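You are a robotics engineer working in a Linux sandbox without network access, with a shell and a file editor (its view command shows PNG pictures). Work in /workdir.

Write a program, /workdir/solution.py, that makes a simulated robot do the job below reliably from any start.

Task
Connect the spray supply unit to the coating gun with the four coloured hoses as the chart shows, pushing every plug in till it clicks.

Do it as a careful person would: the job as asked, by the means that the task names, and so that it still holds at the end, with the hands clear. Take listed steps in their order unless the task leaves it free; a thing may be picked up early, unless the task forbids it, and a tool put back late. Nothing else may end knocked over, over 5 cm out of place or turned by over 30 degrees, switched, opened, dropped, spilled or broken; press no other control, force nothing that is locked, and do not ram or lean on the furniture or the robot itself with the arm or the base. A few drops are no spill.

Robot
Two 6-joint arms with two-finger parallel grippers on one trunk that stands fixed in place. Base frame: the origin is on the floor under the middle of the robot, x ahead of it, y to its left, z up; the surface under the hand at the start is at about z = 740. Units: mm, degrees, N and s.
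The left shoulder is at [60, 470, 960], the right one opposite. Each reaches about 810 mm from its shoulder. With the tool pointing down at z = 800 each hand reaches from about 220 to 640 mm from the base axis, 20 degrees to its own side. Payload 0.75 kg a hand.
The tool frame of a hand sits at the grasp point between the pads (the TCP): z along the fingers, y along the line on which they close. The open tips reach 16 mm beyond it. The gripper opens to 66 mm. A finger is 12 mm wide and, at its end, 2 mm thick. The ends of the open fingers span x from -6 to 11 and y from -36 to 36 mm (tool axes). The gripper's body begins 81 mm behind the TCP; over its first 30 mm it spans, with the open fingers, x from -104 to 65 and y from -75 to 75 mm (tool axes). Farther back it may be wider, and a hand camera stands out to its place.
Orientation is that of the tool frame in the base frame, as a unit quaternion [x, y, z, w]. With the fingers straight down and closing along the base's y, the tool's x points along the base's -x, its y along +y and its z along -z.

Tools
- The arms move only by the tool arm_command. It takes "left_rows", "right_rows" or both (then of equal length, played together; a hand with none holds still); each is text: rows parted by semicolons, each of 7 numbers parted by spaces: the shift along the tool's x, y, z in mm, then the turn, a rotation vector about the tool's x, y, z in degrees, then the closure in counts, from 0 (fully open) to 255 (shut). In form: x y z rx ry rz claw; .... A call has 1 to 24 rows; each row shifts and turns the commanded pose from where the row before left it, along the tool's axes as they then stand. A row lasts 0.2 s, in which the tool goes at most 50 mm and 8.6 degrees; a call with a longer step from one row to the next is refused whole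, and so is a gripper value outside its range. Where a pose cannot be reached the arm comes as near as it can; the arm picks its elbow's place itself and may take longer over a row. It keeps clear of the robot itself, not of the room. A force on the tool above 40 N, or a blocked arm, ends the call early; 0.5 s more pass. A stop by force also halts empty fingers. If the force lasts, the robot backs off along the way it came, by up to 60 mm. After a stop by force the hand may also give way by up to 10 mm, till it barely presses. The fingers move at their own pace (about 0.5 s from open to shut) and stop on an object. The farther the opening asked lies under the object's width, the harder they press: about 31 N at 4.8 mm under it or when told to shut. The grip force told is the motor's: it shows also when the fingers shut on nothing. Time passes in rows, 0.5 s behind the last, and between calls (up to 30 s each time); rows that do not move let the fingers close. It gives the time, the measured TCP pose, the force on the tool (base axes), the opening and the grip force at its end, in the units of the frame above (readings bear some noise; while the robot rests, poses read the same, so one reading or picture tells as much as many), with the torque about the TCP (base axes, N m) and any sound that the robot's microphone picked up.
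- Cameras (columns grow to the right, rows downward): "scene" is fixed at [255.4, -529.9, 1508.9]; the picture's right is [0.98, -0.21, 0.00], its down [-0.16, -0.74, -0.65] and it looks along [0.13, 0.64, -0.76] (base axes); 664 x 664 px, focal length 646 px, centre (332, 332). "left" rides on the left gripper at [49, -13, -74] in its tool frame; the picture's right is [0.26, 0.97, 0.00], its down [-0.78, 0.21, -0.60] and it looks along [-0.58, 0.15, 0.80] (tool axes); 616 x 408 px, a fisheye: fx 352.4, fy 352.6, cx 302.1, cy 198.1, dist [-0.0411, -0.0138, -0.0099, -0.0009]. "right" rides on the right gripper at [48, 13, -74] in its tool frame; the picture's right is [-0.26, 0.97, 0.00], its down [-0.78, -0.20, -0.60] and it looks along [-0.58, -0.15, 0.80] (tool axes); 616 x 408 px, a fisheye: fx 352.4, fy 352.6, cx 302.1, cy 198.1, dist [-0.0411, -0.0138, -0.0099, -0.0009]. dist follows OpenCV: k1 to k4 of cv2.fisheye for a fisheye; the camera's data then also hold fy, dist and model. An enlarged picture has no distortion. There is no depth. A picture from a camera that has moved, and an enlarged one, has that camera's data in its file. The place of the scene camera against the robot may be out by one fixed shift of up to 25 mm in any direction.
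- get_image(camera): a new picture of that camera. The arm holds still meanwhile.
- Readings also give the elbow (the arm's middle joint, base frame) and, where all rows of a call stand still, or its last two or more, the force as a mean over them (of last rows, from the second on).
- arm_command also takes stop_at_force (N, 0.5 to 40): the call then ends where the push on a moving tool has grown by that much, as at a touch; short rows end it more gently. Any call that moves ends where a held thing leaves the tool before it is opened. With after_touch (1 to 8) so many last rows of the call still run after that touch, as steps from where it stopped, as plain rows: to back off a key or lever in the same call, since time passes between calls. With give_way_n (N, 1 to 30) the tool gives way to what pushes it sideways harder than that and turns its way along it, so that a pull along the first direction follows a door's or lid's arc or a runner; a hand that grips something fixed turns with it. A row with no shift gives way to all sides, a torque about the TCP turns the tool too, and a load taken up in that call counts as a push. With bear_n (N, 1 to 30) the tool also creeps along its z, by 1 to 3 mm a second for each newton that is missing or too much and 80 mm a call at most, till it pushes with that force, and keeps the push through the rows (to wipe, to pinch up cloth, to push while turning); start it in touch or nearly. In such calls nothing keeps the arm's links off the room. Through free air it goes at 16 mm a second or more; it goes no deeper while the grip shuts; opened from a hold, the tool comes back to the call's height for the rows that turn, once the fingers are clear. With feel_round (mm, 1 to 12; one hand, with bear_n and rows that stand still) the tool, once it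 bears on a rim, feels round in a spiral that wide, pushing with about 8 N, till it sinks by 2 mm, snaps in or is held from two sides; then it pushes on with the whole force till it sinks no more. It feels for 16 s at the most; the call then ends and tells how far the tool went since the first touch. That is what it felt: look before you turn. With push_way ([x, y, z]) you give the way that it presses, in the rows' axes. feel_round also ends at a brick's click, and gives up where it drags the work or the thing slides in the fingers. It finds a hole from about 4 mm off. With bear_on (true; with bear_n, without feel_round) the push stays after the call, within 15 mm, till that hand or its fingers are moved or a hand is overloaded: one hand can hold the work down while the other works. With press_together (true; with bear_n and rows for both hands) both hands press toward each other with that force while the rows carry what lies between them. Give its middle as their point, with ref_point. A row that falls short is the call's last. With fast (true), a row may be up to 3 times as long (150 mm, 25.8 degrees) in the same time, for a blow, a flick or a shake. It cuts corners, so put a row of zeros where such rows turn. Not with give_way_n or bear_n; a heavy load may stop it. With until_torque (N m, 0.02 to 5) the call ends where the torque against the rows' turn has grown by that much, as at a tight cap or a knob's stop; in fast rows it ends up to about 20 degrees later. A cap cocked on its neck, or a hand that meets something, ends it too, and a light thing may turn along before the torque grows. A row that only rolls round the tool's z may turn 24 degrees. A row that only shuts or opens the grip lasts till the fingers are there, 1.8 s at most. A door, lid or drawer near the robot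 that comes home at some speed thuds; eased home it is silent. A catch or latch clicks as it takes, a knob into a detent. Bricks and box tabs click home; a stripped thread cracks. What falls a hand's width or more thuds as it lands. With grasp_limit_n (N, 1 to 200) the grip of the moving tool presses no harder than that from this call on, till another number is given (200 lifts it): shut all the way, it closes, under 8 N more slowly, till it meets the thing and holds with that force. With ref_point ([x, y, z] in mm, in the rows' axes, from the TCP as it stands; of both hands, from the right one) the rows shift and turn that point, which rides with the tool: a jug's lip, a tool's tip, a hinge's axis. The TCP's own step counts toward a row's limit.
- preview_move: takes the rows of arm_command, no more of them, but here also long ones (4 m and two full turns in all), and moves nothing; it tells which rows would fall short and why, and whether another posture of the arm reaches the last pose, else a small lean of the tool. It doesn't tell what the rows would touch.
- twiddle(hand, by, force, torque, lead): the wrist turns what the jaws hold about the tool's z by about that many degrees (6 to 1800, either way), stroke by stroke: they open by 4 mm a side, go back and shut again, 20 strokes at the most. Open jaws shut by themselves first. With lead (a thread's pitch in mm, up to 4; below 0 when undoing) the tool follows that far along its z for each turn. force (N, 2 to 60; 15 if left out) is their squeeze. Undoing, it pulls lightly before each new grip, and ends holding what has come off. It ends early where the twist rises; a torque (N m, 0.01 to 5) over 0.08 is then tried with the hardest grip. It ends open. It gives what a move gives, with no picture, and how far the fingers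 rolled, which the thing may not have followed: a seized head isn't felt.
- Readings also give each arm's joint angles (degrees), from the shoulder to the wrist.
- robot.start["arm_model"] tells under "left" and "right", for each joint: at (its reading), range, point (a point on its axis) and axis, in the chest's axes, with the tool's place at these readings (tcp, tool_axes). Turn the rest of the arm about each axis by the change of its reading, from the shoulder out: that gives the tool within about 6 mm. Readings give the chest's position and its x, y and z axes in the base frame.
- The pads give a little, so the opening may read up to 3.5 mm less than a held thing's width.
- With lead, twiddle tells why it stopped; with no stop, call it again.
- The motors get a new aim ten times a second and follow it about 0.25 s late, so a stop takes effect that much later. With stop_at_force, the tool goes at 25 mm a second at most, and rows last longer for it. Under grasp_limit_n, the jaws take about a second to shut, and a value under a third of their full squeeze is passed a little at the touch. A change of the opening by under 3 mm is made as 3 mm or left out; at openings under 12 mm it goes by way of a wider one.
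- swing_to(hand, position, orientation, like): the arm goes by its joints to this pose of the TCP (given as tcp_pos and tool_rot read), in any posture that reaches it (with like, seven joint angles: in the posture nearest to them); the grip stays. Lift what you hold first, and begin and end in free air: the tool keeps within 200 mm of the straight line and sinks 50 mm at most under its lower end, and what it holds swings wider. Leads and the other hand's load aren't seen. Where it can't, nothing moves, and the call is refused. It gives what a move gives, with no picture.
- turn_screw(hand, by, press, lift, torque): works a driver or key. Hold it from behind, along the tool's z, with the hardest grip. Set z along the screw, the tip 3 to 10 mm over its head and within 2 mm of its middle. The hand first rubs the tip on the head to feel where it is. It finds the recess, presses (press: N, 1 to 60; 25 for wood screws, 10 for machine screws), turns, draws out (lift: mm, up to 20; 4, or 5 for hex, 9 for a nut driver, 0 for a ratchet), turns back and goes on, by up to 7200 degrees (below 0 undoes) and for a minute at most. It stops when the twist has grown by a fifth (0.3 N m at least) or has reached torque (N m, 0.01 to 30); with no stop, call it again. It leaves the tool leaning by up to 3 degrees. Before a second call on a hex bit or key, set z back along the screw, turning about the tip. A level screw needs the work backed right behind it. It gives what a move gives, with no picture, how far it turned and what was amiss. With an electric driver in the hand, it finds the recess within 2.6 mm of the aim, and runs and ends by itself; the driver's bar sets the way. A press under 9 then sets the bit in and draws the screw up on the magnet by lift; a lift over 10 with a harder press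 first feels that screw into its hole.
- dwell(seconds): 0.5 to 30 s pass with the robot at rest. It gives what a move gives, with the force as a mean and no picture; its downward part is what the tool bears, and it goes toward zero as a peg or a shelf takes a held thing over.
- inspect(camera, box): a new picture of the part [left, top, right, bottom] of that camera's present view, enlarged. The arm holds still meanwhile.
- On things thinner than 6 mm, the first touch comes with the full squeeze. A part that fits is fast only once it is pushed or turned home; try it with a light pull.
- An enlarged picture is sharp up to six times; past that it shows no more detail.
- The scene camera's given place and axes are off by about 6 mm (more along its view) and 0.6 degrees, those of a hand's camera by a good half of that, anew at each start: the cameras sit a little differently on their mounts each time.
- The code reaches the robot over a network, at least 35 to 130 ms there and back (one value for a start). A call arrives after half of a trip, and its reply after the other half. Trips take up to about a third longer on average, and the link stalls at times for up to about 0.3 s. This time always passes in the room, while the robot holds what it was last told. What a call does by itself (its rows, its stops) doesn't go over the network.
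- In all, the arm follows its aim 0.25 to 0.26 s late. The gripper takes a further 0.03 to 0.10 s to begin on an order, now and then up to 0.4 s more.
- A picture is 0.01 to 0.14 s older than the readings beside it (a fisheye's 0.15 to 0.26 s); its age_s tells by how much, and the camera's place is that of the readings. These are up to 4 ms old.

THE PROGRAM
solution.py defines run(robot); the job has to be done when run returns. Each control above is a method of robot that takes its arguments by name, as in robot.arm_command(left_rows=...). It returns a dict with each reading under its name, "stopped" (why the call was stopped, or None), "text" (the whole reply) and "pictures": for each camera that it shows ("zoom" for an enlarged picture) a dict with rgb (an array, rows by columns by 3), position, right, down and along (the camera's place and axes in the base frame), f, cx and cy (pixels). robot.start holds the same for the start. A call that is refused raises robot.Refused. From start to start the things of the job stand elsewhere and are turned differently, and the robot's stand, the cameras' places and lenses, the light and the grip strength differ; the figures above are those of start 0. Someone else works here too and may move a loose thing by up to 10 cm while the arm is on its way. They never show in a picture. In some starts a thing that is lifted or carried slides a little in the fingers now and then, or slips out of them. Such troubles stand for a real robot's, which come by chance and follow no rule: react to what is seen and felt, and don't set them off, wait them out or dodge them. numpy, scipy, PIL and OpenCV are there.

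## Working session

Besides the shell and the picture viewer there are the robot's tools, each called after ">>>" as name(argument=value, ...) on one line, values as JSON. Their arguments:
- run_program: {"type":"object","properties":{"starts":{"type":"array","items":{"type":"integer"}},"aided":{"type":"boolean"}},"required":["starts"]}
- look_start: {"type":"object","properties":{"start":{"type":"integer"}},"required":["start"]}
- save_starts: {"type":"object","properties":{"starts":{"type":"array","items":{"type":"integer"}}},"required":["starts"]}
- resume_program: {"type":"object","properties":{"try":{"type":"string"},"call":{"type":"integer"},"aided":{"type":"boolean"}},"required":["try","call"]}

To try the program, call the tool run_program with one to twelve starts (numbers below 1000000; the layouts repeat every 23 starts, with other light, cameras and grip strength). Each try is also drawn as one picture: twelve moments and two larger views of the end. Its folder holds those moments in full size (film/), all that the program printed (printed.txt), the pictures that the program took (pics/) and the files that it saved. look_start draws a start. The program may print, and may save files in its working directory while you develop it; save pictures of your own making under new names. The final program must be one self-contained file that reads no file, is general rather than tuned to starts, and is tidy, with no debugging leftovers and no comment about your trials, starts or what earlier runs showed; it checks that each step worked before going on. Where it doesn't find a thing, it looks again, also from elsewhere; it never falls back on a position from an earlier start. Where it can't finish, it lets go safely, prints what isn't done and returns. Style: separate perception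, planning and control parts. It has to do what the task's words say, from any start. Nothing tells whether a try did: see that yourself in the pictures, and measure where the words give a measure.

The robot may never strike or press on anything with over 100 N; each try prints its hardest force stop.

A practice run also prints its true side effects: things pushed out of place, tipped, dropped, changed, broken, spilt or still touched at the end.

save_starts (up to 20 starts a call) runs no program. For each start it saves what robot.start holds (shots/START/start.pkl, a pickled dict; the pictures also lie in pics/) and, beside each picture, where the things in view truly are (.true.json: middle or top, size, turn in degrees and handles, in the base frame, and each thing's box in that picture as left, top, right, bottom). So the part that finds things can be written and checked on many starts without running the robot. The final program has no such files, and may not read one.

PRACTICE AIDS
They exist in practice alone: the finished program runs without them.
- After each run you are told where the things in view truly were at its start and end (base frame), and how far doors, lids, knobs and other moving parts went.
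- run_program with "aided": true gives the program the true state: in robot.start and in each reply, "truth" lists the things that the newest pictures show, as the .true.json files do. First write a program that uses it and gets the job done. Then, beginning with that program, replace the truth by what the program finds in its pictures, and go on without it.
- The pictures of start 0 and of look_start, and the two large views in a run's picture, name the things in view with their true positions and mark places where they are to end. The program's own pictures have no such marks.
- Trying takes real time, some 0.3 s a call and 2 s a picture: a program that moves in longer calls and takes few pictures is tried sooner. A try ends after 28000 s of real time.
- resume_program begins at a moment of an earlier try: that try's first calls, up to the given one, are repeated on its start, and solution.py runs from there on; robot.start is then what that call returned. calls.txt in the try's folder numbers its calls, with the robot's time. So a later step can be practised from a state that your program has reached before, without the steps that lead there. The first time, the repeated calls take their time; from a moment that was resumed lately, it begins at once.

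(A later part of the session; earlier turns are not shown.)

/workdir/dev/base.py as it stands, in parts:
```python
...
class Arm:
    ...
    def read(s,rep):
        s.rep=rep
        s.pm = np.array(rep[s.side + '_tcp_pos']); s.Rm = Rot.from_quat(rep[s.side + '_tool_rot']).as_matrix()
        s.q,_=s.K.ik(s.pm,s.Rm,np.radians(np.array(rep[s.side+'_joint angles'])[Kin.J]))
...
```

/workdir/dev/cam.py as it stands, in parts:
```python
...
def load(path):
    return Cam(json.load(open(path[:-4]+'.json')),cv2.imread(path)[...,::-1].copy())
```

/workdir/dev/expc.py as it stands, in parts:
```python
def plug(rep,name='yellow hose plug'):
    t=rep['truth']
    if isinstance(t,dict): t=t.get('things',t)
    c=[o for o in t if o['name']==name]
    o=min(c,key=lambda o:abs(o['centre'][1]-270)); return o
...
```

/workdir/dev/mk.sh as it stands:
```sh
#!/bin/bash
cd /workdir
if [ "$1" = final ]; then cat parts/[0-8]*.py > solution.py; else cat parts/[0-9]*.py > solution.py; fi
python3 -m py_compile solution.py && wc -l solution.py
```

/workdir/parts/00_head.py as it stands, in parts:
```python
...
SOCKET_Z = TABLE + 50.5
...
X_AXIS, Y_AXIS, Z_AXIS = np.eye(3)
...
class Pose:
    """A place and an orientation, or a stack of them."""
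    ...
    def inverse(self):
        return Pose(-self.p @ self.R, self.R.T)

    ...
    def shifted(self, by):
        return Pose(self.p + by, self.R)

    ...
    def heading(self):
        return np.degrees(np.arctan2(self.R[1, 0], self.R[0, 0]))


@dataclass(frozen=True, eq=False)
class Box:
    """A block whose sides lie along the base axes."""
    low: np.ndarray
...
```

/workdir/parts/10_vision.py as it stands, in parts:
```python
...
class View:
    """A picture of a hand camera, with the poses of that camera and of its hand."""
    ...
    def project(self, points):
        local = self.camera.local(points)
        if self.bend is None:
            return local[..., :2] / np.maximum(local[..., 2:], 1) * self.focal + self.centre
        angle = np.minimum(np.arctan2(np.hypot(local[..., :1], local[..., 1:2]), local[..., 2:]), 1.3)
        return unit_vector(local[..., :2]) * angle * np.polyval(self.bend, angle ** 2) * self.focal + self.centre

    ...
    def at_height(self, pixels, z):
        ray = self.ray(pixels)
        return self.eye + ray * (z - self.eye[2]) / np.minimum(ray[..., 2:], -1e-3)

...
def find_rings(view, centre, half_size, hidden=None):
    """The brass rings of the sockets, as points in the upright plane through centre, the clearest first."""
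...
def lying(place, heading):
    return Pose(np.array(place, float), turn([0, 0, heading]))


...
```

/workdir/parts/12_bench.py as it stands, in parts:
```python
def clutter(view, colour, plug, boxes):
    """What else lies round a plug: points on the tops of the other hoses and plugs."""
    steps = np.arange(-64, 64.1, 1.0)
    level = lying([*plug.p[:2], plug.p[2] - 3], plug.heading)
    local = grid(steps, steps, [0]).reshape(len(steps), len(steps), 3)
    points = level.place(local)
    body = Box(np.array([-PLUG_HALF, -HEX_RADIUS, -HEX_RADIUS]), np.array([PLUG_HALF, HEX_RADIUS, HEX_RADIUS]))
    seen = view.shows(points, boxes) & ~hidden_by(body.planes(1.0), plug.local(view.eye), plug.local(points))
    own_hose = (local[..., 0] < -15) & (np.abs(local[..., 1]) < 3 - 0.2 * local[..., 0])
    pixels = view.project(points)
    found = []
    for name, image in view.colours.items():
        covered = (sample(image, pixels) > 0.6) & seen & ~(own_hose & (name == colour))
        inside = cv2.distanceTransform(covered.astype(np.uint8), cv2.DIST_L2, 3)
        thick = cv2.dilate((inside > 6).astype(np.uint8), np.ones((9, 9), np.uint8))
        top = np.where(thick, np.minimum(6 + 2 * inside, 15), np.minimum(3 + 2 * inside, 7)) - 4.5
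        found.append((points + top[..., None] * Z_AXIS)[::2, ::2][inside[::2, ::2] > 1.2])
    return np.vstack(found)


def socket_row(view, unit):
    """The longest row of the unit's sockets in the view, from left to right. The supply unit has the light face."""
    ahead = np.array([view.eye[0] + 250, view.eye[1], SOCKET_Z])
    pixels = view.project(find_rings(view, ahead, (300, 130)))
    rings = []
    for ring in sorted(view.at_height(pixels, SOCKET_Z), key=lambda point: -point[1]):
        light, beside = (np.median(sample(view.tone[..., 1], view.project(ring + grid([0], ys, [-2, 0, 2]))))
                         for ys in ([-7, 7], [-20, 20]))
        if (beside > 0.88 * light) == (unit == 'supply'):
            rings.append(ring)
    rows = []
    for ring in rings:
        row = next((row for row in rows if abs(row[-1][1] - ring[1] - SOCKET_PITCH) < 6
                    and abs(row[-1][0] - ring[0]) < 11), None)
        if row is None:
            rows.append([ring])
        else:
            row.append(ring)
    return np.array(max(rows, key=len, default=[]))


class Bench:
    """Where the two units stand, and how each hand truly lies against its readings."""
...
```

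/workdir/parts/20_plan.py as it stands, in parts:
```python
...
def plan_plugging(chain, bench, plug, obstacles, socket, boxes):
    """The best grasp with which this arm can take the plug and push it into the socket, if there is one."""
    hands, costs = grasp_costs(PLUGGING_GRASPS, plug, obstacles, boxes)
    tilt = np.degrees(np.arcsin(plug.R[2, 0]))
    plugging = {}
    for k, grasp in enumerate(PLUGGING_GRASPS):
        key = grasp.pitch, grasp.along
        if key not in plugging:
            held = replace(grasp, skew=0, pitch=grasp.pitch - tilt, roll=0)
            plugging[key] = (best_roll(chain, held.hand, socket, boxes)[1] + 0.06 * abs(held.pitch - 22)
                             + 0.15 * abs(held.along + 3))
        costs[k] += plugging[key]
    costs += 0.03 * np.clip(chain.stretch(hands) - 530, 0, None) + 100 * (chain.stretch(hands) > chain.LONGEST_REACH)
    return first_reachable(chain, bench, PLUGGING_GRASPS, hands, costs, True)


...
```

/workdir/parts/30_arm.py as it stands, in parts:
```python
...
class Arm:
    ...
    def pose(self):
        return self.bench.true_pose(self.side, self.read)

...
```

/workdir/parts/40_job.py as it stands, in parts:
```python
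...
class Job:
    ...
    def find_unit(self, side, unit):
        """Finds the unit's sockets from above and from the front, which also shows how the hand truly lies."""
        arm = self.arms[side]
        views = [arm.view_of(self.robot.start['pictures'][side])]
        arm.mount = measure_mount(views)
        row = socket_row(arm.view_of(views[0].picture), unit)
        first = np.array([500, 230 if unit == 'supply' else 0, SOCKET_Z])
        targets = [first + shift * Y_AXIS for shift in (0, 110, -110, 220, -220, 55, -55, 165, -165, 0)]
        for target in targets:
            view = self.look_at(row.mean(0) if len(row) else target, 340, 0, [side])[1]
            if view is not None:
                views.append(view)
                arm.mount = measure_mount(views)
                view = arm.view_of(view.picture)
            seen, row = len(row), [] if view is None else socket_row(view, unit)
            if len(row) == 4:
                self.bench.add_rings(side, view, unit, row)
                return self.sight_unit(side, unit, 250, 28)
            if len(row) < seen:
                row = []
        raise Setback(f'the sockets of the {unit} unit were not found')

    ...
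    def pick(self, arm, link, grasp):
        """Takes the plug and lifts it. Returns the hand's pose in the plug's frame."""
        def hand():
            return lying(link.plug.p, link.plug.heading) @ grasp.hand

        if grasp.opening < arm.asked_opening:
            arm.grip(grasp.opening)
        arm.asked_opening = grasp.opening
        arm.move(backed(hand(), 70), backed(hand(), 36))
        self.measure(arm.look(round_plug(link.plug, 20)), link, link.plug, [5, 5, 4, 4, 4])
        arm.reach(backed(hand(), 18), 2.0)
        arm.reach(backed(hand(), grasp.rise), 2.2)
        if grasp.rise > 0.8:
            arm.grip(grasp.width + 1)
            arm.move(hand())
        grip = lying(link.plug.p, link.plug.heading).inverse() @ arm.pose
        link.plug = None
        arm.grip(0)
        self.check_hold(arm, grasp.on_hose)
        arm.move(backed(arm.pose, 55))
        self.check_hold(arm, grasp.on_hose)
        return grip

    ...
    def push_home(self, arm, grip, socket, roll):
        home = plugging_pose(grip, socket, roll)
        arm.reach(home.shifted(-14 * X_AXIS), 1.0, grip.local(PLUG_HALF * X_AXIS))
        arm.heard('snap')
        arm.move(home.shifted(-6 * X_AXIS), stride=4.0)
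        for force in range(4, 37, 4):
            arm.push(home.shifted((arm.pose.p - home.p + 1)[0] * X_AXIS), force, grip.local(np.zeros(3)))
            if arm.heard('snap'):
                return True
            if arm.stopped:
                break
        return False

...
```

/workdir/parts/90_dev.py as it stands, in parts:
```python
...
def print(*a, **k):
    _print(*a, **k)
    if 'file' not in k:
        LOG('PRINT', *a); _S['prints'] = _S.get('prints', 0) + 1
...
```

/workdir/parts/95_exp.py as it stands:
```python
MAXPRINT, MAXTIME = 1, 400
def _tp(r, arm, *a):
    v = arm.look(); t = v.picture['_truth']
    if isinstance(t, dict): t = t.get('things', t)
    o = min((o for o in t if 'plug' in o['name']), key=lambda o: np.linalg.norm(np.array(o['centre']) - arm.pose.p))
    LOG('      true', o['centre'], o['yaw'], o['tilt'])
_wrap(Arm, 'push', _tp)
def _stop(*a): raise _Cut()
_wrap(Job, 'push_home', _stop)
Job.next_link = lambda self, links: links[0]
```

View /workdir/tmp/m.png

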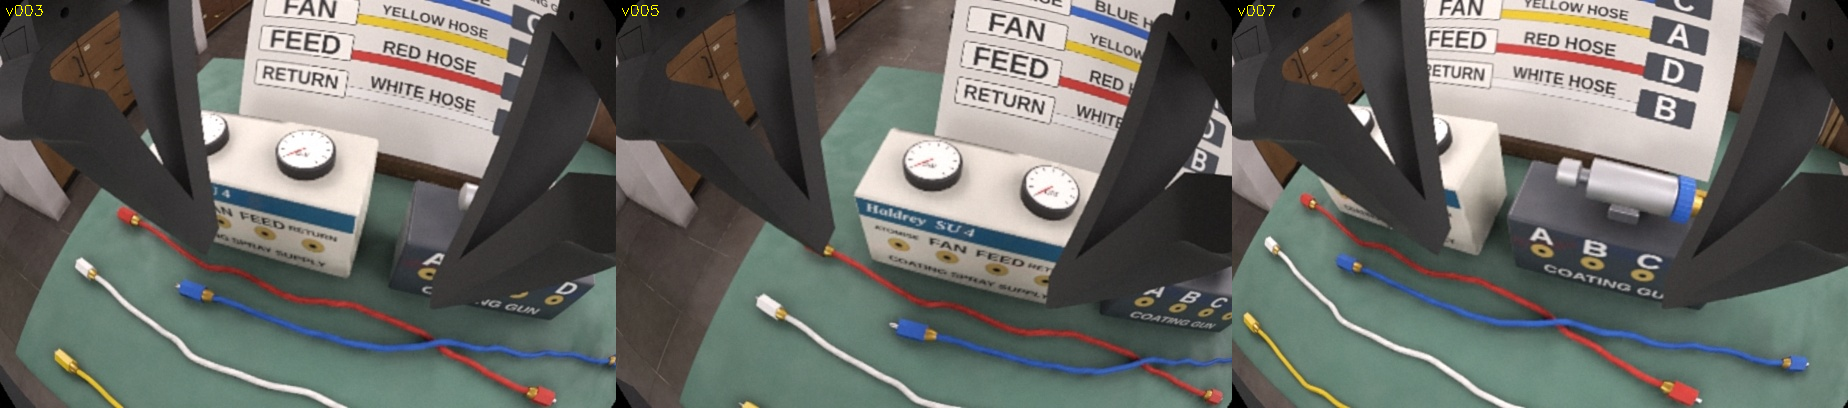

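```bash
cd /workdir; rm parts/95_exp.py; python3 - <<'EOF'
f='parts/12_bench.py'; s=open(f).read()
a=s.index("    ahead = np.array([view.eye[0] + 250"); b=s.index("        light, beside =")
s=s[:a]+'''    found = []
    for ahead in (140, 175, 220, 275, 340):
        rings = find_rings(view, np.array([view.eye[0] + ahead, view.eye[1], SOCKET_Z]), (300, 80))
        found += [ring for ring in view.at_height(view.project(rings), SOCKET_Z)
                  if 0.8 < (ring[0] - view.eye[0]) / ahead < 1.25 and all(np.linalg.norm(ring - other) > 15 for other in found)]
    rings = []
    for ring in sorted(found, key=lambda point: -point[1]):
'''+s[b:]
open(f,'w').write(s)
f='parts/40_job.py'; s=open(f).read()
s=s.replace('''        grip = lying(link.plug.p, link.plug.heading).inverse() @ arm.pose
''','''        grip = replace(grasp, skew=0, pitch=grasp.pitch - link.plug.tilt, roll=0).hand
''')
s=s.replace("for force in range(4, 37, 4):","for force in (11, 17, 22, 26, 30, 34):").replace("(arm.pose.p - home.p + 1)[0]","(arm.pose.p - home.p + 1.2)[0]")
s=s.replace("home.shifted(-6 * X_AXIS), stride=4.0","home.shifted(-6.5 * X_AXIS), stride=4.0")
s=s.replace("first = np.array([500, 230","first = np.array([480, 230")
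open(f,'w').write(s)
f='parts/20_plan.py'; s=open(f).read()
s=s.replace("    tilt = np.degrees(np.arcsin(plug.R[2, 0]))\n","").replace("grasp.pitch - tilt","grasp.pitch - plug.tilt")
open(f,'w').write(s)
f='parts/00_head.py'; s=open(f).read()
s=s.replace('''self.R[1, 0], self.R[0, 0]))
''','''self.R[1, 0], self.R[0, 0]))

    @property
    def tilt(self):
        return np.degrees(np.arcsin(self.R[2, 0]))
''')
open(f,'w').write(s)
EOF
cat >> dev/h.py <<'EOF'
def rview(run,n):
    d,hp,hR,mp,mR,op,side,mid=pickle.load(open(f'/workdir/runs/{run}/v{n:03d}.pkl','rb'))
    d['rgb']=cv2.imread(f'/workdir/runs/{run}/r{n:03d}.png')[...,::-1].copy()
    v=View(d,Pose(hp,hR),Pose(mp,mR),op); v.side=side; v.bench=Bench(); v.bench.middles=mid; return v
EOF
python3 - <<'EOF'
import sys; sys.path.insert(0,'/workdir/dev')
from h import *
for n in (3,5,7,9):
    v=rview('014_start16',n); t=time.time(); print(socket_row(v,'supply').ravel(),socket_row(v,'gun').ravel(),time.time()-t)
EOF
dev/mk.sh
```

```text
[460.25 309.19 790.5  458.54 265.05 790.5  456.63 218.92 790.5 ] [453.54 112.58 790.5 ] 1.419342041015625
[458.59 357.85 790.5  457.36 312.37 790.5  455.56 266.61 790.5  454.37 221.66 790.5 ] [] 1.3682305812835693
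[] [456.09 112.52 790.5  454.91  66.48 790.5  453.18  21.35 790.5 ] 1.3629770278930664
[456.84 358.39 790.5 ] [] 1.3857746124267578
1453 solution.py
```

>>> run_program(starts=[1,2,5,6,7,10,13,14,16,18,20,21], aided=true)

```text
start 1: the program ran to its end; ended at 275 s after 180 calls; force stops 0; side effects: none; picture: runs/015_start1/film.png
truly, at the start (base frame, mm): blue spray hose middle [452.0, -99.0, 744.0]; blue hose plug middle [433.0, 157.0, 747.0], turned 4.0 degrees; blue hose plug middle [471.0, -355.0, 747.0], turned -175.0 degrees; yellow spray hose middle [298.0, 50.0, 744.0]; yellow hose plug middle [294.0, 307.0, 747.0], turned 1.0 degrees; yellow hose plug middle [301.0, -206.0, 747.0], turned -179.0 degrees; red spray hose middle [469.0, 6.0, 744.0]; red hose plug middle [458.0, 262.0, 747.0], turned 2.0 degrees; red hose plug middle [481.0, -251.0, 747.0], turned -177.0 degrees; white spray hose middle [353.0, -9.0, 744.0]; white hose plug middle [343.0, 248.0, 747.0], turned 2.0 degrees; white hose plug middle [363.0, -265.0, 747.0], turned -178.0 degrees; hose chart middle [722.0, 65.0, 885.0], turned -86.0 degrees
truly, at the end (base frame, mm): blue spray hose middle [378.0, 38.0, 758.0]; blue hose plug middle [493.0, 213.0, 790.0], turned -87.0 degrees; blue hose plug middle [381.0, -210.0, 749.0], turned -167.0 degrees; yellow spray hose middle [294.0, 48.0, 744.0]; yellow hose plug middle [291.0, 305.0, 749.0], turned 2.0 degrees; yellow hose plug middle [297.0, -209.0, 749.0], turned -178.0 degrees; red spray hose middle [406.0, -35.0, 755.0]; red hose plug middle [491.0, -257.0, 749.0], turned -148.0 degrees; white spray hose middle [338.0, -9.0, 744.0]; white hose plug middle [335.0, 247.0, 747.0], turned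 -1.0 degrees; white hose plug middle [349.0, -266.0, 749.0], turned -176.0 degrees; basket top plate middle [402.0, -550.0, 752.0], turned -90.0 degrees; brass basket nut middle [512.0, -470.0, 746.0], turned 90.0 degrees; brass basket nut middle [512.0, -525.0, 746.0], turned 90.0 degrees; brass basket nut middle [512.0, -580.0, 746.0], turned 90.0 degrees; basket hanger rod middle [587.0, -550.0, 790.0], turned 90.0 degrees
blue hose to socket 1 of the supply unit: the socket was not seen
white hose to socket 4 of the supply unit: the socket was not seen
white hose to socket 4 of the supply unit: the socket was not seen
yellow hose to socket 2 of the supply unit: the socket was not seen
CUT
real 673 s from 13:44:13, sim 275 s, 180 calls {'arm_command': array([133., 482.]), 'get_image': array([16. , 65.2]), 'inspect': array([31. , 91.8])}

start 2: the program ran to its end; ended at 306 s after 222 calls; force stops 2, the hardest at 40 N; side effects: none; picture: runs/015_start2/film.png
truly, at the start (base frame, mm): blue spray hose middle [400.0, 44.0, 746.0]; blue hose plug middle [404.0, 300.0, 747.0], turned 0.0 degrees; blue hose plug middle [413.0, -213.0, 747.0], turned -172.0 degrees; yellow spray hose middle [253.0, 8.0, 744.0]; yellow hose plug middle [261.0, 265.0, 747.0], turned -2.0 degrees; yellow hose plug middle [246.0, -248.0, 747.0], turned 178.0 degrees; red spray hose middle [425.0, -63.0, 744.0]; red hose plug middle [375.0, 188.0, 747.0], turned 9.0 degrees; red hose plug middle [482.0, -314.0, 747.0], turned -164.0 degrees; white spray hose middle [288.0, 138.0, 744.0]; white hose plug middle [295.0, 395.0, 747.0], turned -1.0 degrees; white hose plug middle [282.0, -119.0, 747.0], turned 179.0 degrees; hose chart middle [679.0, 51.0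, 885.0], turned -90.0 degrees
truly, at the end (base frame, mm): blue spray hose middle [327.0, 57.0, 748.0]; blue hose plug middle [396.0, 298.0, 748.0], turned 151.0 degrees; blue hose plug middle [355.0, -187.0, 749.0], turned 23.0 degrees; yellow spray hose middle [253.0, 8.0, 744.0]; yellow hose plug middle [261.0, 265.0, 747.0], turned -2.0 degrees; yellow hose plug middle [246.0, -248.0, 747.0], turned 178.0 degrees; red spray hose middle [336.0, -30.0, 744.0]; red hose plug middle [343.0, 213.0, 749.0], turned -19.0 degrees; white spray hose middle [287.0, 138.0, 744.0]; white hose plug middle [295.0, 395.0, 747.0], turned -1.0 degrees; white hose plug middle [282.0, -119.0, 749.0], turned 179.0 degrees; basket top plate middle [352.0, -500.0, 752.0], turned -90.0 degrees; brass basket nut middle [462.0, -475.0, 746.0], turned 90.0 degrees; brass basket nut middle [462.0, -530.0, 746.0], turned 90.0 degrees; brass basket nut middle [462.0, -420.0, 746.0], turned 90.0 degrees; basket hanger rod middle [537.0, -500.0, 790.0], turned 90.0 degrees
red hose to socket 3 of the supply unit: the plug did not click in
red hose to socket 3 of the supply unit: the plug did not click in
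blue hose to socket 1 of the supply unit: the plug did not click in
blue hose to socket 1 of the supply unit: the socket was not seen
CUT
real 803 s from 13:44:10, sim 306 s, 222 calls {'arm_command': array([187. , 656.7]), 'get_image': array([12., 50.]), 'inspect': array([23. , 71.8])}

start 5: the program ran to its end; ended at 270 s after 176 calls; force stops 2, the hardest at 40 N; side effects: none; picture: runs/015_start5/film.png
truly, at the start (base frame, mm): blue spray hose middle [334.0, 65.0, 744.0]; blue hose plug middle [355.0, 321.0, 747.0], turned -1.0 degrees; blue hose plug middle [289.0, -187.0, 747.0], turned 167.0 degrees; yellow spray hose middle [240.0, 134.0, 744.0]; yellow hose plug middle [244.0, 391.0, 747.0], turned -1.0 degrees; yellow hose plug middle [236.0, -123.0, 747.0], turned 179.0 degrees; red spray hose middle [410.0, 226.0, 747.0]; red hose plug middle [446.0, 480.0, 748.0], turned 1.0 degrees; red hose plug middle [338.0, -21.0, 748.0], turned 168.0 degrees; white spray hose middle [412.0, 143.0, 744.0]; white hose plug middle [399.0, 399.0, 747.0], turned 3.0 degrees; white hose plug middle [426.0, -113.0, 747.0], turned -177.0 degrees; hose chart middle [694.0, 102.0, 885.0], turned -99.0 degrees; brass basket nut middle [462.0, -320.0, 746.0], turned 90.0 degrees
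truly, at the end (base frame, mm): blue spray hose middle [321.0, 188.0, 755.0]; blue hose plug middle [443.0, 363.0, 790.0], turned -87.0 degrees; blue hose plug middle [260.0, -55.0, 749.0], turned 165.0 degrees; yellow spray hose middle [240.0, 134.0, 744.0]; yellow hose plug middle [242.0, 391.0, 747.0], turned 1.0 degrees; yellow hose plug middle [236.0, -123.0, 749.0], turned 179.0 degrees; red spray hose middle [326.0, 180.0, 747.0]; red hose plug middle [375.0, 427.0, 749.0], turned -18.0 degrees; red hose plug middle [335.0, -74.0, 749.0], turned -173.0 degrees; white spray hose middle [364.0, 77.0, 754.0]; white hose plug middle [443.0, 227.0, 790.0], turned -91.0 degrees; white hose plug middle [462.0, -139.0, 749.0], turned -145.0 degrees; basket top plate middle [352.0, -400.0, 752.0], turned -90.0 degrees; basket frame middle [442.0, -570.0, 788.0], turned -90.0 degrees; brass basket nut middle [462.0, -430.0, 746.0], turned 90.0 degrees; glass basket tube middle [372.0, -723.0, 787.0], turned -90.0 degrees
red hose to socket 3 of the supply unit: the left arm was stopped: stopped in row 3 (left hand): the force on the tool passed its limit at 40 N (the readings are from after the stop); the commanded pose is now the measured one
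yellow hose to socket 2 of the supply unit: the fingers are 0 mm apart, so they do not hold the plug
yellow hose to socket 2 of the supply unit: the fingers are 0 mm apart, so they do not hold the plug
yellow hose to socket 2 of the supply unit: the fingers are 9 mm apart, so they do not hold the plug
CUT
real 587 s from 13:44:16, sim 270 s, 176 calls {'arm_command': array([140. , 429.5]), 'get_image': array([19. , 72.7]), 'inspect': array([17., 52.])}

start 6: the program ran to its end; ended at 192 s after 118 calls; force stops 3, the hardest at 40 N; side effects: none; picture: runs/015_start6/film.png
truly, at the start (base frame, mm): blue spray hose middle [412.0, 41.0, 744.0]; blue hose plug middle [393.0, 297.0, 747.0], turned 4.0 degrees; blue hose plug middle [431.0, -215.0, 747.0], turned -176.0 degrees; yellow spray hose middle [228.0, 93.0, 744.0]; yellow hose plug middle [227.0, 350.0, 747.0], turned 0.0 degrees; yellow hose plug middle [229.0, -164.0, 747.0], turned -180.0 degrees; red spray hose middle [379.0, 172.0, 744.0]; red hose plug middle [373.0, 429.0, 747.0], turned 1.0 degrees; red hose plug middle [384.0, -85.0, 747.0], turned -179.0 degrees; white spray hose middle [270.0, 158.0, 744.0]; white hose plug middle [265.0, 415.0, 747.0], turned 1.0 degrees; white hose plug middle [275.0, -99.0, 747.0], turned -179.0 degrees
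truly, at the end (base frame, mm): blue spray hose middle [415.0, 41.0, 744.0]; blue hose plug middle [410.0, 297.0, 749.0], turned -2.0 degrees; blue hose plug middle [431.0, -215.0, 749.0], turned -176.0 degrees; yellow spray hose middle [228.0, 93.0, 744.0]; yellow hose plug middle [227.0, 350.0, 747.0], turned 0.0 degrees; yellow hose plug middle [229.0, -164.0, 747.0], turned -180.0 degrees; red spray hose middle [395.0, 134.0, 746.0]; red hose plug middle [398.0, 391.0, 749.0], turned 1.0 degrees; red hose plug middle [377.0, -122.0, 749.0], turned 174.0 degrees; white spray hose middle [270.0, 158.0, 744.0]; white hose plug middle [265.0, 415.0, 747.0], turned 1.0 degrees; white hose plug middle [275.0, -99.0, 747.0], turned -179.0 degrees; basket top plate middle [352.0, -450.0, 752.0], turned -90.0 degrees; basket frame middle [442.0, -620.0, 788.0], turned -90.0 degrees; brass basket nut middle [462.0, -480.0, 746.0], turned 90.0 degrees; brass basket nut middle [462.0, -425.0, 746.0], turned 90.0 degrees
blue hose to socket 1 of the supply unit: the fingers are 0 mm apart, so they do not hold the plug
blue hose to socket 1 of the supply unit: the fingers are 0 mm apart, so they do not hold the plug
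red hose to socket 3 of the supply unit: the socket was not seen
red hose to socket 3 of the supply unit: the plug did not click in
CUT
real 422 s from 13:45:21, sim 192 s, 118 calls {'arm_command': array([ 94. , 313.4]), 'get_image': array([11. , 44.7]), 'inspect': array([13., 44.])}

start 7: the program ran to its end; ended at 341 s after 252 calls; force stops 7, the hardest at 40 N; side effects: none; picture: runs/015_start7/film.png
truly, at the start (base frame, mm): blue spray hose middle [396.0, -4.0, 744.0]; blue hose plug middle [336.0, 245.0, 747.0], turned 13.0 degrees; blue hose plug middle [454.0, -254.0, 747.0], turned -168.0 degrees; yellow spray hose middle [246.0, 45.0, 744.0]; yellow hose plug middle [234.0, 301.0, 747.0], turned 3.0 degrees; yellow hose plug middle [258.0, -212.0, 747.0], turned -177.0 degrees; red spray hose middle [437.0, 102.0, 745.0]; red hose plug middle [430.0, 359.0, 747.0], turned 6.0 degrees; red hose plug middle [418.0, -153.0, 748.0], turned 171.0 degrees; white spray hose middle [304.0, 45.0, 744.0]; white hose plug middle [291.0, 301.0, 747.0], turned 3.0 degrees; white hose plug middle [316.0, -212.0, 747.0], turned -177.0 degrees; brass basket nut middle [462.0, -420.0, 746.0], turned 90.0 degrees; hose chart middle [717.0, 28.0, 885.0], turned -87.0 degrees
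truly, at the end (base frame, mm): blue spray hose middle [304.0, 46.0, 744.0]; blue hose plug middle [315.0, 279.0, 749.0], turned -24.0 degrees; blue hose plug middle [440.0, -148.0, 749.0], turned -121.0 degrees; yellow spray hose middle [237.0, 44.0, 744.0]; yellow hose plug middle [234.0, 301.0, 747.0], turned 3.0 degrees; yellow hose plug middle [258.0, -212.0, 749.0], turned -171.0 degrees; red spray hose middle [366.0, 136.0, 744.0]; red hose plug middle [365.0, 392.0, 749.0], turned -3.0 degrees; red hose plug middle [372.0, -120.0, 749.0], turned -180.0 degrees; white spray hose middle [274.0, 32.0, 747.0]; white hose plug middle [267.0, 288.0, 749.0], turned -3.0 degrees; white hose plug middle [302.0, -223.0, 749.0], turned -171.0 degrees; basket top plate middle [352.0, -500.0, 752.0], turned -90.0 degrees; brass basket nut middle [462.0, -475.0, 746.0], turned 90.0 degrees; brass basket nut middle [462.0, -530.0, 746.0], turned 90.0 degrees; brass basket nut middle [462.0, -420.0, 746.0], turned 90.0 degrees
blue hose to socket 1 of the supply unit: the plug did not click in
blue hose to socket 1 of the supply unit: the plug did not click in
white hose to socket 4 of the supply unit: the plug did not click in
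white hose to socket 4 of the supply unit: the plug did not click in
CUT
real 929 s from 13:43:21, sim 341 s, 252 calls {'arm_command': array([205. , 748.8]), 'get_image': array([14. , 48.4]), 'inspect': array([33. , 99.1])}

start 10: the program ran to its end; ended at 231 s after 137 calls; force stops 0; side effects: sg yellow hose a on the floor; sg yellow hose b on the floor; picture: runs/015_start10/film.png
truly, at the start (base frame, mm): blue spray hose middle [413.0, 298.0, 745.0]; blue hose plug middle [355.0, 548.0, 747.0], turned 10.0 degrees; blue hose plug middle [484.0, 51.0, 747.0], turned -162.0 degrees; yellow spray hose middle [304.0, 84.0, 744.0]; yellow hose plug middle [287.0, 340.0, 747.0], turned 4.0 degrees; yellow hose plug middle [321.0, -172.0, 747.0], turned -175.0 degrees; red spray hose middle [404.0, 155.0, 744.0]; red hose plug middle [470.0, 402.0, 747.0], turned -15.0 degrees; red hose plug middle [377.0, -100.0, 747.0], turned -175.0 degrees; white spray hose middle [318.0, 267.0, 744.0]; white hose plug middle [288.0, 522.0, 747.0], turned 7.0 degrees; white hose plug middle [341.0, 11.0, 747.0], turned -178.0 degrees; brass basket nut middle [512.0, -270.0, 746.0], turned 90.0 degrees
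truly, at the end (base frame, mm): blue spray hose middle [338.0, 286.0, 745.0]; blue hose plug middle [303.0, 539.0, 748.0], turned 5.0 degrees; blue hose plug middle [404.0, 37.0, 749.0], turned -161.0 degrees; yellow spray hose middle [322.0, 427.0, 5.0]; yellow hose plug middle [214.0, 277.0, 10.0], turned -75.0 degrees; yellow hose plug middle [186.0, 545.0, 9.0], turned -96.0 degrees; red spray hose middle [369.0, 164.0, 744.0]; red hose plug middle [409.0, 416.0, 747.0], turned -14.0 degrees; red hose plug middle [372.0, -92.0, 749.0], turned -171.0 degrees; white spray hose middle [313.0, 266.0, 744.0]; white hose plug middle [288.0, 521.0, 747.0], turned 7.0 degrees; white hose plug middle [342.0, 10.0, 749.0], turned -171.0 degrees; glass basket tube middle [422.0, -673.0, 787.0], turned -90.0 degrees; basket frame middle [492.0, -520.0, 788.0], turned -90.0 degrees; basket top plate middle [402.0, -350.0, 752.0], turned -90.0 degrees; glass basket tube middle [482.0, -673.0, 787.0], turned -90.0 degrees
red hose to socket 3 of the supply unit: the left arm was stopped: stopped in row 3 (left hand): the held thing left the tool; the commanded pose is now the measured one
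yellow hose to socket 2 of the supply unit: the socket was not seen
yellow hose to socket 2 of the supply unit: the plug was not found
red hose to socket 3 of the supply unit: the socket was not seen
CUT
real 508 s from 13:45:15, sim 231 s, 137 calls {'arm_command': array([ 95. , 345.4]), 'get_image': array([ 30. , 103.5]), 'inspect': array([12. , 36.3])}

start 13: the program ran to its end; ended at 331 s after 222 calls; force stops 5, the hardest at 40 N; side effects: none; picture: runs/015_start13/film.png
truly, at the start (base frame, mm): blue spray hose middle [421.0, 42.0, 744.0]; blue hose plug middle [460.0, 296.0, 747.0], turned -7.0 degrees; blue hose plug middle [404.0, -214.0, 747.0], turned -179.0 degrees; yellow spray hose middle [285.0, 130.0, 744.0]; yellow hose plug middle [289.0, 387.0, 747.0], turned -1.0 degrees; yellow hose plug middle [282.0, -126.0, 747.0], turned 179.0 degrees; red spray hose middle [430.0, 75.0, 746.0]; red hose plug middle [393.0, 329.0, 748.0], turned 6.0 degrees; red hose plug middle [484.0, -176.0, 748.0], turned -170.0 degrees; white spray hose middle [394.0, 202.0, 744.0]; white hose plug middle [455.0, 452.0, 747.0], turned -14.0 degrees; white hose plug middle [334.0, -47.0, 747.0], turned 166.0 degrees
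truly, at the end (base frame, mm): blue spray hose middle [367.0, 145.0, 756.0]; blue hose plug middle [493.0, 313.0, 790.0], turned -87.0 degrees; blue hose plug middle [387.0, -95.0, 749.0], turned -153.0 degrees; yellow spray hose middle [342.0, 108.0, 760.0]; yellow hose plug middle [494.0, 268.0, 789.0], turned -89.0 degrees; yellow hose plug middle [266.0, -132.0, 749.0], turned 168.0 degrees; red spray hose middle [370.0, 75.0, 758.0]; red hose plug middle [493.0, 222.0, 790.0], turned -90.0 degrees; red hose plug middle [393.0, -163.0, 749.0], turned -163.0 degrees; white spray hose middle [343.0, 45.0, 753.0]; white hose plug middle [494.0, 176.0, 790.0], turned -91.0 degrees; white hose plug middle [342.0, -189.0, 749.0], turned -162.0 degrees; brass basket nut middle [512.0, -370.0, 746.0], turned 90.0 degrees; hose chart middle [733.0, 57.0, 885.0], turned -102.0 degrees; brass basket nut middle [512.0, -425.0, 746.0], turned 90.0 degrees; basket top plate middle [402.0, -450.0, 752.0], turned -90.0 degrees
red hose to socket 3 of the supply unit: the plug is no longer where it was seen
red hose to socket 3 of the supply unit: the plug is no longer where it was seen
blue hose to socket 3 of the gun unit: the socket was not seen
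blue hose to socket 3 of the gun unit: the plug did not click in
CUT
real 893 s from 13:43:22, sim 331 s, 222 calls {'arm_command': array([177. , 708.3]), 'get_image': array([17. , 57.2]), 'inspect': array([28. , 91.3])}

start 14: the program ran to its end; ended at 192 s after 122 calls; force stops 3, the hardest at 42 N; side effects: none; picture: runs/015_start14/film.png
truly, at the start (base frame, mm): blue spray hose middle [388.0, 94.0, 747.0]; blue hose plug middle [403.0, 349.0, 748.0], turned -1.0 degrees; blue hose plug middle [374.0, -160.0, 747.0], turned -178.0 degrees; yellow spray hose middle [278.0, 42.0, 744.0]; yellow hose plug middle [255.0, 297.0, 747.0], turned 5.0 degrees; yellow hose plug middle [302.0, -214.0, 747.0], turned -175.0 degrees; red spray hose middle [390.0, 172.0, 745.0]; red hose plug middle [398.0, 428.0, 747.0], turned -3.0 degrees; red hose plug middle [366.0, -82.0, 748.0], turned 168.0 degrees; white spray hose middle [294.0, 126.0, 744.0]; white hose plug middle [279.0, 382.0, 747.0], turned 3.0 degrees; white hose plug middle [309.0, -131.0, 747.0], turned -177.0 degrees; hose chart middle [678.0, 85.0, 885.0], turned -98.0 degrees; brass basket nut middle [462.0, -320.0, 746.0], turned 90.0 degrees
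truly, at the end (base frame, mm): blue spray hose middle [341.0, 83.0, 747.0]; blue hose plug middle [357.0, 337.0, 748.0], turned -4.0 degrees; blue hose plug middle [368.0, -168.0, 749.0], turned -159.0 degrees; yellow spray hose middle [278.0, 42.0, 744.0]; yellow hose plug middle [255.0, 297.0, 747.0], turned 5.0 degrees; yellow hose plug middle [302.0, -214.0, 747.0], turned -175.0 degrees; red spray hose middle [339.0, 160.0, 746.0]; red hose plug middle [348.0, 417.0, 749.0], turned -5.0 degrees; red hose plug middle [336.0, -97.0, 749.0], turned 178.0 degrees; white spray hose middle [288.0, 124.0, 744.0]; white hose plug middle [278.0, 380.0, 747.0], turned -1.0 degrees; white hose plug middle [309.0, -131.0, 749.0], turned -176.0 degrees; basket top plate middle [352.0, -400.0, 752.0], turned -90.0 degrees; basket frame middle [442.0, -570.0, 788.0], turned -90.0 degrees; brass basket nut middle [462.0, -430.0, 746.0], turned 90.0 degrees; glass basket tube middle [372.0, -723.0, 787.0], turned -90.0 degrees
blue hose to socket 1 of the supply unit: the left arm was stopped: stopped in row 2 (left hand): the force on the tool passed its limit at 42 N (the readings are from after the stop); the commanded pose is now the measured one
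blue hose to socket 1 of the supply unit: the plug did not click in
yellow hose to socket 2 of the supply unit: the fingers are 0 mm apart, so they do not hold the plug
yellow hose to socket 2 of the supply unit: the fingers are 0 mm apart, so they do not hold the plug
CUT
real 429 s from 13:43:23, sim 192 s, 122 calls {'arm_command': array([ 99. , 319.6]), 'get_image': array([14. , 58.7]), 'inspect': array([ 9. , 29.8])}

start 16: the program ran to its end; ended at 272 s after 185 calls; force stops 0; side effects: none; picture: runs/015_start16/film.png
truly, at the start (base frame, mm): blue spray hose middle [405.0, 76.0, 745.0]; blue hose plug middle [394.0, 332.0, 747.0], turned 2.0 degrees; blue hose plug middle [410.0, -180.0, 747.0], turned 179.0 degrees; yellow spray hose middle [246.0, 188.0, 744.0]; yellow hose plug middle [254.0, 444.0, 747.0], turned -2.0 degrees; yellow hose plug middle [237.0, -69.0, 747.0], turned 178.0 degrees; red spray hose middle [419.0, 208.0, 744.0]; red hose plug middle [451.0, 462.0, 747.0], turned -8.0 degrees; red hose plug middle [367.0, -41.0, 747.0], turned 164.0 degrees; white spray hose middle [332.0, 225.0, 744.0]; white hose plug middle [366.0, 479.0, 747.0], turned -8.0 degrees; white hose plug middle [298.0, -30.0, 747.0], turned 172.0 degrees
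truly, at the end (base frame, mm): blue spray hose middle [333.0, 201.0, 756.0]; blue hose plug middle [443.0, 363.0, 790.0], turned -88.0 degrees; blue hose plug middle [391.0, -28.0, 749.0], turned -145.0 degrees; yellow spray hose middle [239.0, 188.0, 744.0]; yellow hose plug middle [254.0, 444.0, 747.0], turned -4.0 degrees; yellow hose plug middle [237.0, -69.0, 747.0], turned 179.0 degrees; red spray hose middle [326.0, 127.0, 757.0]; red hose plug middle [443.0, 273.0, 789.0], turned -91.0 degrees; red hose plug middle [395.0, -92.0, 749.0], turned -142.0 degrees; white spray hose middle [293.0, 105.0, 754.0]; white hose plug middle [443.0, 227.0, 789.0], turned -92.0 degrees; white hose plug middle [305.0, -125.0, 749.0], turned -156.0 degrees; basket top plate middle [352.0, -400.0, 752.0], turned -90.0 degrees; basket frame middle [442.0, -570.0, 788.0], turned -90.0 degrees; glass basket tube middle [372.0, -723.0, 787.0], turned -90.0 degrees; brass basket nut middle [462.0, -430.0, 746.0], turned 90.0 degrees
yellow hose to socket 2 of the supply unit: the fingers are 0 mm apart, so they do not hold the plug
yellow hose to socket 2 of the supply unit: the fingers are 0 mm apart, so they do not hold the plug
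yellow hose to socket 2 of the supply unit: the fingers are 0 mm apart, so they do not hold the plug
yellow hose to socket 2 of the supply unit: the fingers are 0 mm apart, so they do not hold the plug
CUT
real 584 s from 13:44:18, sim 272 s, 185 calls {'arm_command': array([148. , 430.4]), 'get_image': array([19. , 64.3]), 'inspect': array([18. , 56.9])}

start 18: the program ran to its end; ended at 163 s after 89 calls; force stops 0; side effects: sg yellow hose b on the floor; picture: runs/015_start18/film.png
truly, at the start (base frame, mm): blue spray hose middle [413.0, -40.0, 744.0]; blue hose plug middle [367.0, 212.0, 747.0], turned 15.0 degrees; blue hose plug middle [430.0, -296.0, 747.0], turned -179.0 degrees; yellow spray hose middle [291.0, 71.0, 744.0]; yellow hose plug middle [298.0, 328.0, 747.0], turned -2.0 degrees; yellow hose plug middle [284.0, -186.0, 747.0], turned 178.0 degrees; red spray hose middle [446.0, 77.0, 744.0]; red hose plug middle [430.0, 333.0, 747.0], turned 3.0 degrees; red hose plug middle [461.0, -179.0, 747.0], turned -177.0 degrees; white spray hose middle [341.0, 109.0, 744.0]; white hose plug middle [336.0, 365.0, 747.0], turned 1.0 degrees; white hose plug middle [346.0, -148.0, 747.0], turned -179.0 degrees
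truly, at the end (base frame, mm): blue spray hose middle [339.0, -4.0, 749.0]; blue hose plug middle [341.0, 245.0, 749.0], turned -11.0 degrees; blue hose plug middle [428.0, -238.0, 749.0], turned -142.0 degrees; yellow spray hose middle [189.0, 222.0, 31.0]; yellow hose plug middle [169.0, -31.0, 53.0], turned -180.0 degrees; yellow hose plug middle [219.0, 474.0, 9.0], turned -8.0 degrees; red spray hose middle [375.0, 106.0, 750.0]; red hose plug middle [347.0, 355.0, 748.0], turned -7.0 degrees; red hose plug middle [468.0, -131.0, 749.0], turned -155.0 degrees; white spray hose middle [340.0, 102.0, 744.0]; white hose plug middle [325.0, 359.0, 747.0], turned 3.0 degrees; white hose plug middle [349.0, -154.0, 749.0], turned -179.0 degrees; basket top plate middle [402.0, -500.0, 752.0], turned -90.0 degrees; brass basket nut middle [512.0, -475.0, 746.0], turned 90.0 degrees; brass basket nut middle [512.0, -530.0, 746.0], turned 90.0 degrees; brass basket nut middle [512.0, -420.0, 746.0], turned 90.0 degrees
blue hose to socket 1 of the supply unit: the socket was not seen
blue hose to socket 1 of the supply unit: the plug is no longer where it was seen
red hose to socket 3 of the supply unit: the fingers are 8 mm apart, so they do not hold the plug
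yellow hose to socket 2 of the supply unit: the socket was not seen
CUT
real 413 s from 13:45:22, sim 162 s, 89 calls {'arm_command': array([ 64. , 296.8]), 'get_image': array([13. , 56.3]), 'inspect': array([12., 39.])}

start 20: the program ran to its end; ended at 256 s after 185 calls; force stops 8, the hardest at 46 N; side effects: none; picture: runs/015_start20/film.png
truly, at the start (base frame, mm): blue spray hose middle [415.0, 48.0, 744.0]; blue hose plug middle [407.0, 304.0, 747.0], turned 2.0 degrees; blue hose plug middle [423.0, -209.0, 747.0], turned -178.0 degrees; yellow spray hose middle [273.0, -38.0, 744.0]; yellow hose plug middle [262.0, 219.0, 747.0], turned 3.0 degrees; yellow hose plug middle [289.0, -295.0, 747.0], turned -172.0 degrees; red spray hose middle [382.0, -14.0, 744.0]; red hose plug middle [391.0, 243.0, 747.0], turned -2.0 degrees; red hose plug middle [373.0, -270.0, 747.0], turned 178.0 degrees; white spray hose middle [329.0, 67.0, 744.0]; white hose plug middle [355.0, 322.0, 747.0], turned -7.0 degrees; white hose plug middle [325.0, -190.0, 747.0], turned -174.0 degrees
truly, at the end (base frame, mm): blue spray hose middle [414.0, 43.0, 744.0]; blue hose plug middle [423.0, 300.0, 747.0], turned 2.0 degrees; blue hose plug middle [399.0, -213.0, 749.0], turned 179.0 degrees; yellow spray hose middle [273.0, -38.0, 744.0]; yellow hose plug middle [262.0, 219.0, 747.0], turned 3.0 degrees; yellow hose plug middle [289.0, -295.0, 747.0], turned -172.0 degrees; red spray hose middle [347.0, -8.0, 746.0]; red hose plug middle [403.0, 236.0, 749.0], turned -23.0 degrees; red hose plug middle [366.0, -261.0, 749.0], turned -167.0 degrees; white spray hose middle [328.0, 67.0, 744.0]; white hose plug middle [355.0, 322.0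, 747.0], turned -7.0 degrees; white hose plug middle [324.0, -190.0, 749.0], turned -175.0 degrees; basket top plate middle [352.0, -550.0, 752.0], turned -90.0 degrees; brass basket nut middle [462.0, -525.0, 746.0], turned 90.0 degrees; brass basket nut middle [462.0, -470.0, 746.0], turned 90.0 degrees; brass basket nut middle [462.0, -580.0, 746.0], turned 90.0 degrees
red hose to socket 3 of the supply unit: the plug did not click in
red hose to socket 3 of the supply unit: the plug did not click in
blue hose to socket 1 of the supply unit: the plug did not click in
blue hose to socket 1 of the supply unit: the left arm was stopped: stopped in row 2 (left hand): the force on the tool passed its limit at 46 N (the readings are from after the stop); the commanded pose is now the measured one
CUT
real 627 s from 13:45:24, sim 256 s, 185 calls {'arm_command': array([155. , 504.5]), 'get_image': array([11. , 42.6]), 'inspect': array([19. , 57.1])}

start 21: the program ran to its end; ended at 379 s after 262 calls; force stops 6, the hardest at 40 N; side effects: none; picture: runs/015_start21/film.png
truly, at the start (base frame, mm): blue spray hose middle [464.0, 115.0, 746.0]; blue hose plug middle [502.0, 367.0, 747.0], turned 2.0 degrees; blue hose plug middle [373.0, -122.0, 748.0], turned 153.0 degrees; yellow spray hose middle [323.0, -33.0, 744.0]; yellow hose plug middle [297.0, 223.0, 747.0], turned 6.0 degrees; yellow hose plug middle [349.0, -288.0, 747.0], turned -174.0 degrees; red spray hose middle [458.0, 11.0, 744.0]; red hose plug middle [451.0, 266.0, 747.0], turned 6.0 degrees; red hose plug middle [430.0, -242.0, 747.0], turned 172.0 degrees; white spray hose middle [418.0, 77.0, 744.0]; white hose plug middle [407.0, 333.0, 747.0], turned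 -1.0 degrees; white hose plug middle [455.0, -177.0, 748.0], turned -167.0 degrees
truly, at the end (base frame, mm): blue spray hose middle [366.0, 97.0, 760.0]; blue hose plug middle [493.0, 263.0, 790.0], turned 139.0 degrees; blue hose plug middle [379.0, -143.0, 749.0], turned 25.0 degrees; yellow spray hose middle [346.0, 52.0, 757.0]; yellow hose plug middle [289.0, -192.0, 749.0], turned 176.0 degrees; red spray hose middle [382.0, 8.0, 755.0]; red hose plug middle [493.0, 171.0, 789.0], turned -85.0 degrees; red hose plug middle [424.0, -228.0, 749.0], turned -162.0 degrees; white spray hose middle [363.0, 16.0, 755.0]; white hose plug middle [494.0, 126.0, 790.0], turned -91.0 degrees; white hose plug middle [430.0, -191.0, 750.0], turned -143.0 degrees; brass basket nut middle [512.0, -420.0, 746.0], turned 90.0 degrees; basket top plate middle [402.0, -500.0, 752.0], turned -90.0 degrees; brass basket nut middle [512.0, -475.0, 746.0], turned 90.0 degrees; brass basket nut middle [512.0, -530.0, 746.0], turned 90.0 degrees; basket hanger rod middle [587.0, -500.0, 790.0], turned 90.0 degrees
white hose to socket 4 of the supply unit: the plug did not click in
blue hose to socket 3 of the gun unit: the socket was not seen
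CUT
real 1002 s from 13:43:24, sim 379 s, 262 calls {'arm_command': array([210. , 807.5]), 'get_image': array([18. , 56.8]), 'inspect': array([34. , 95.4])}
```

```bash
cd /workdir; ls; ls runs | tail -20; wc -l parts/*; cat dev/mk.sh
```

```text
__pycache__
dev
parts
pics
runs
shots
solution.py
start0
tmp
008_start0
009_start0
010_start0
011_start0
012_start0
013_start22
014_start16
014_start22
015_start1
015_start10
015_start13
015_start14
015_start16
015_start18
015_start2
015_start20
015_start21
015_start5
015_start6
015_start7
  105 parts/00_head.py
  357 parts/10_vision.py
   90 parts/12_bench.py
  283 parts/20_plan.py
  151 parts/30_arm.py
  334 parts/40_job.py
  133 parts/90_dev.py
 1453 total
#!/bin/bash
cd /workdir
if [ "$1" = final ]; then cat parts/[0-8]*.py > solution.py; else cat parts/[0-9]*.py > solution.py; fi
python3 -m py_compile solution.py && wc -l solution.py
```

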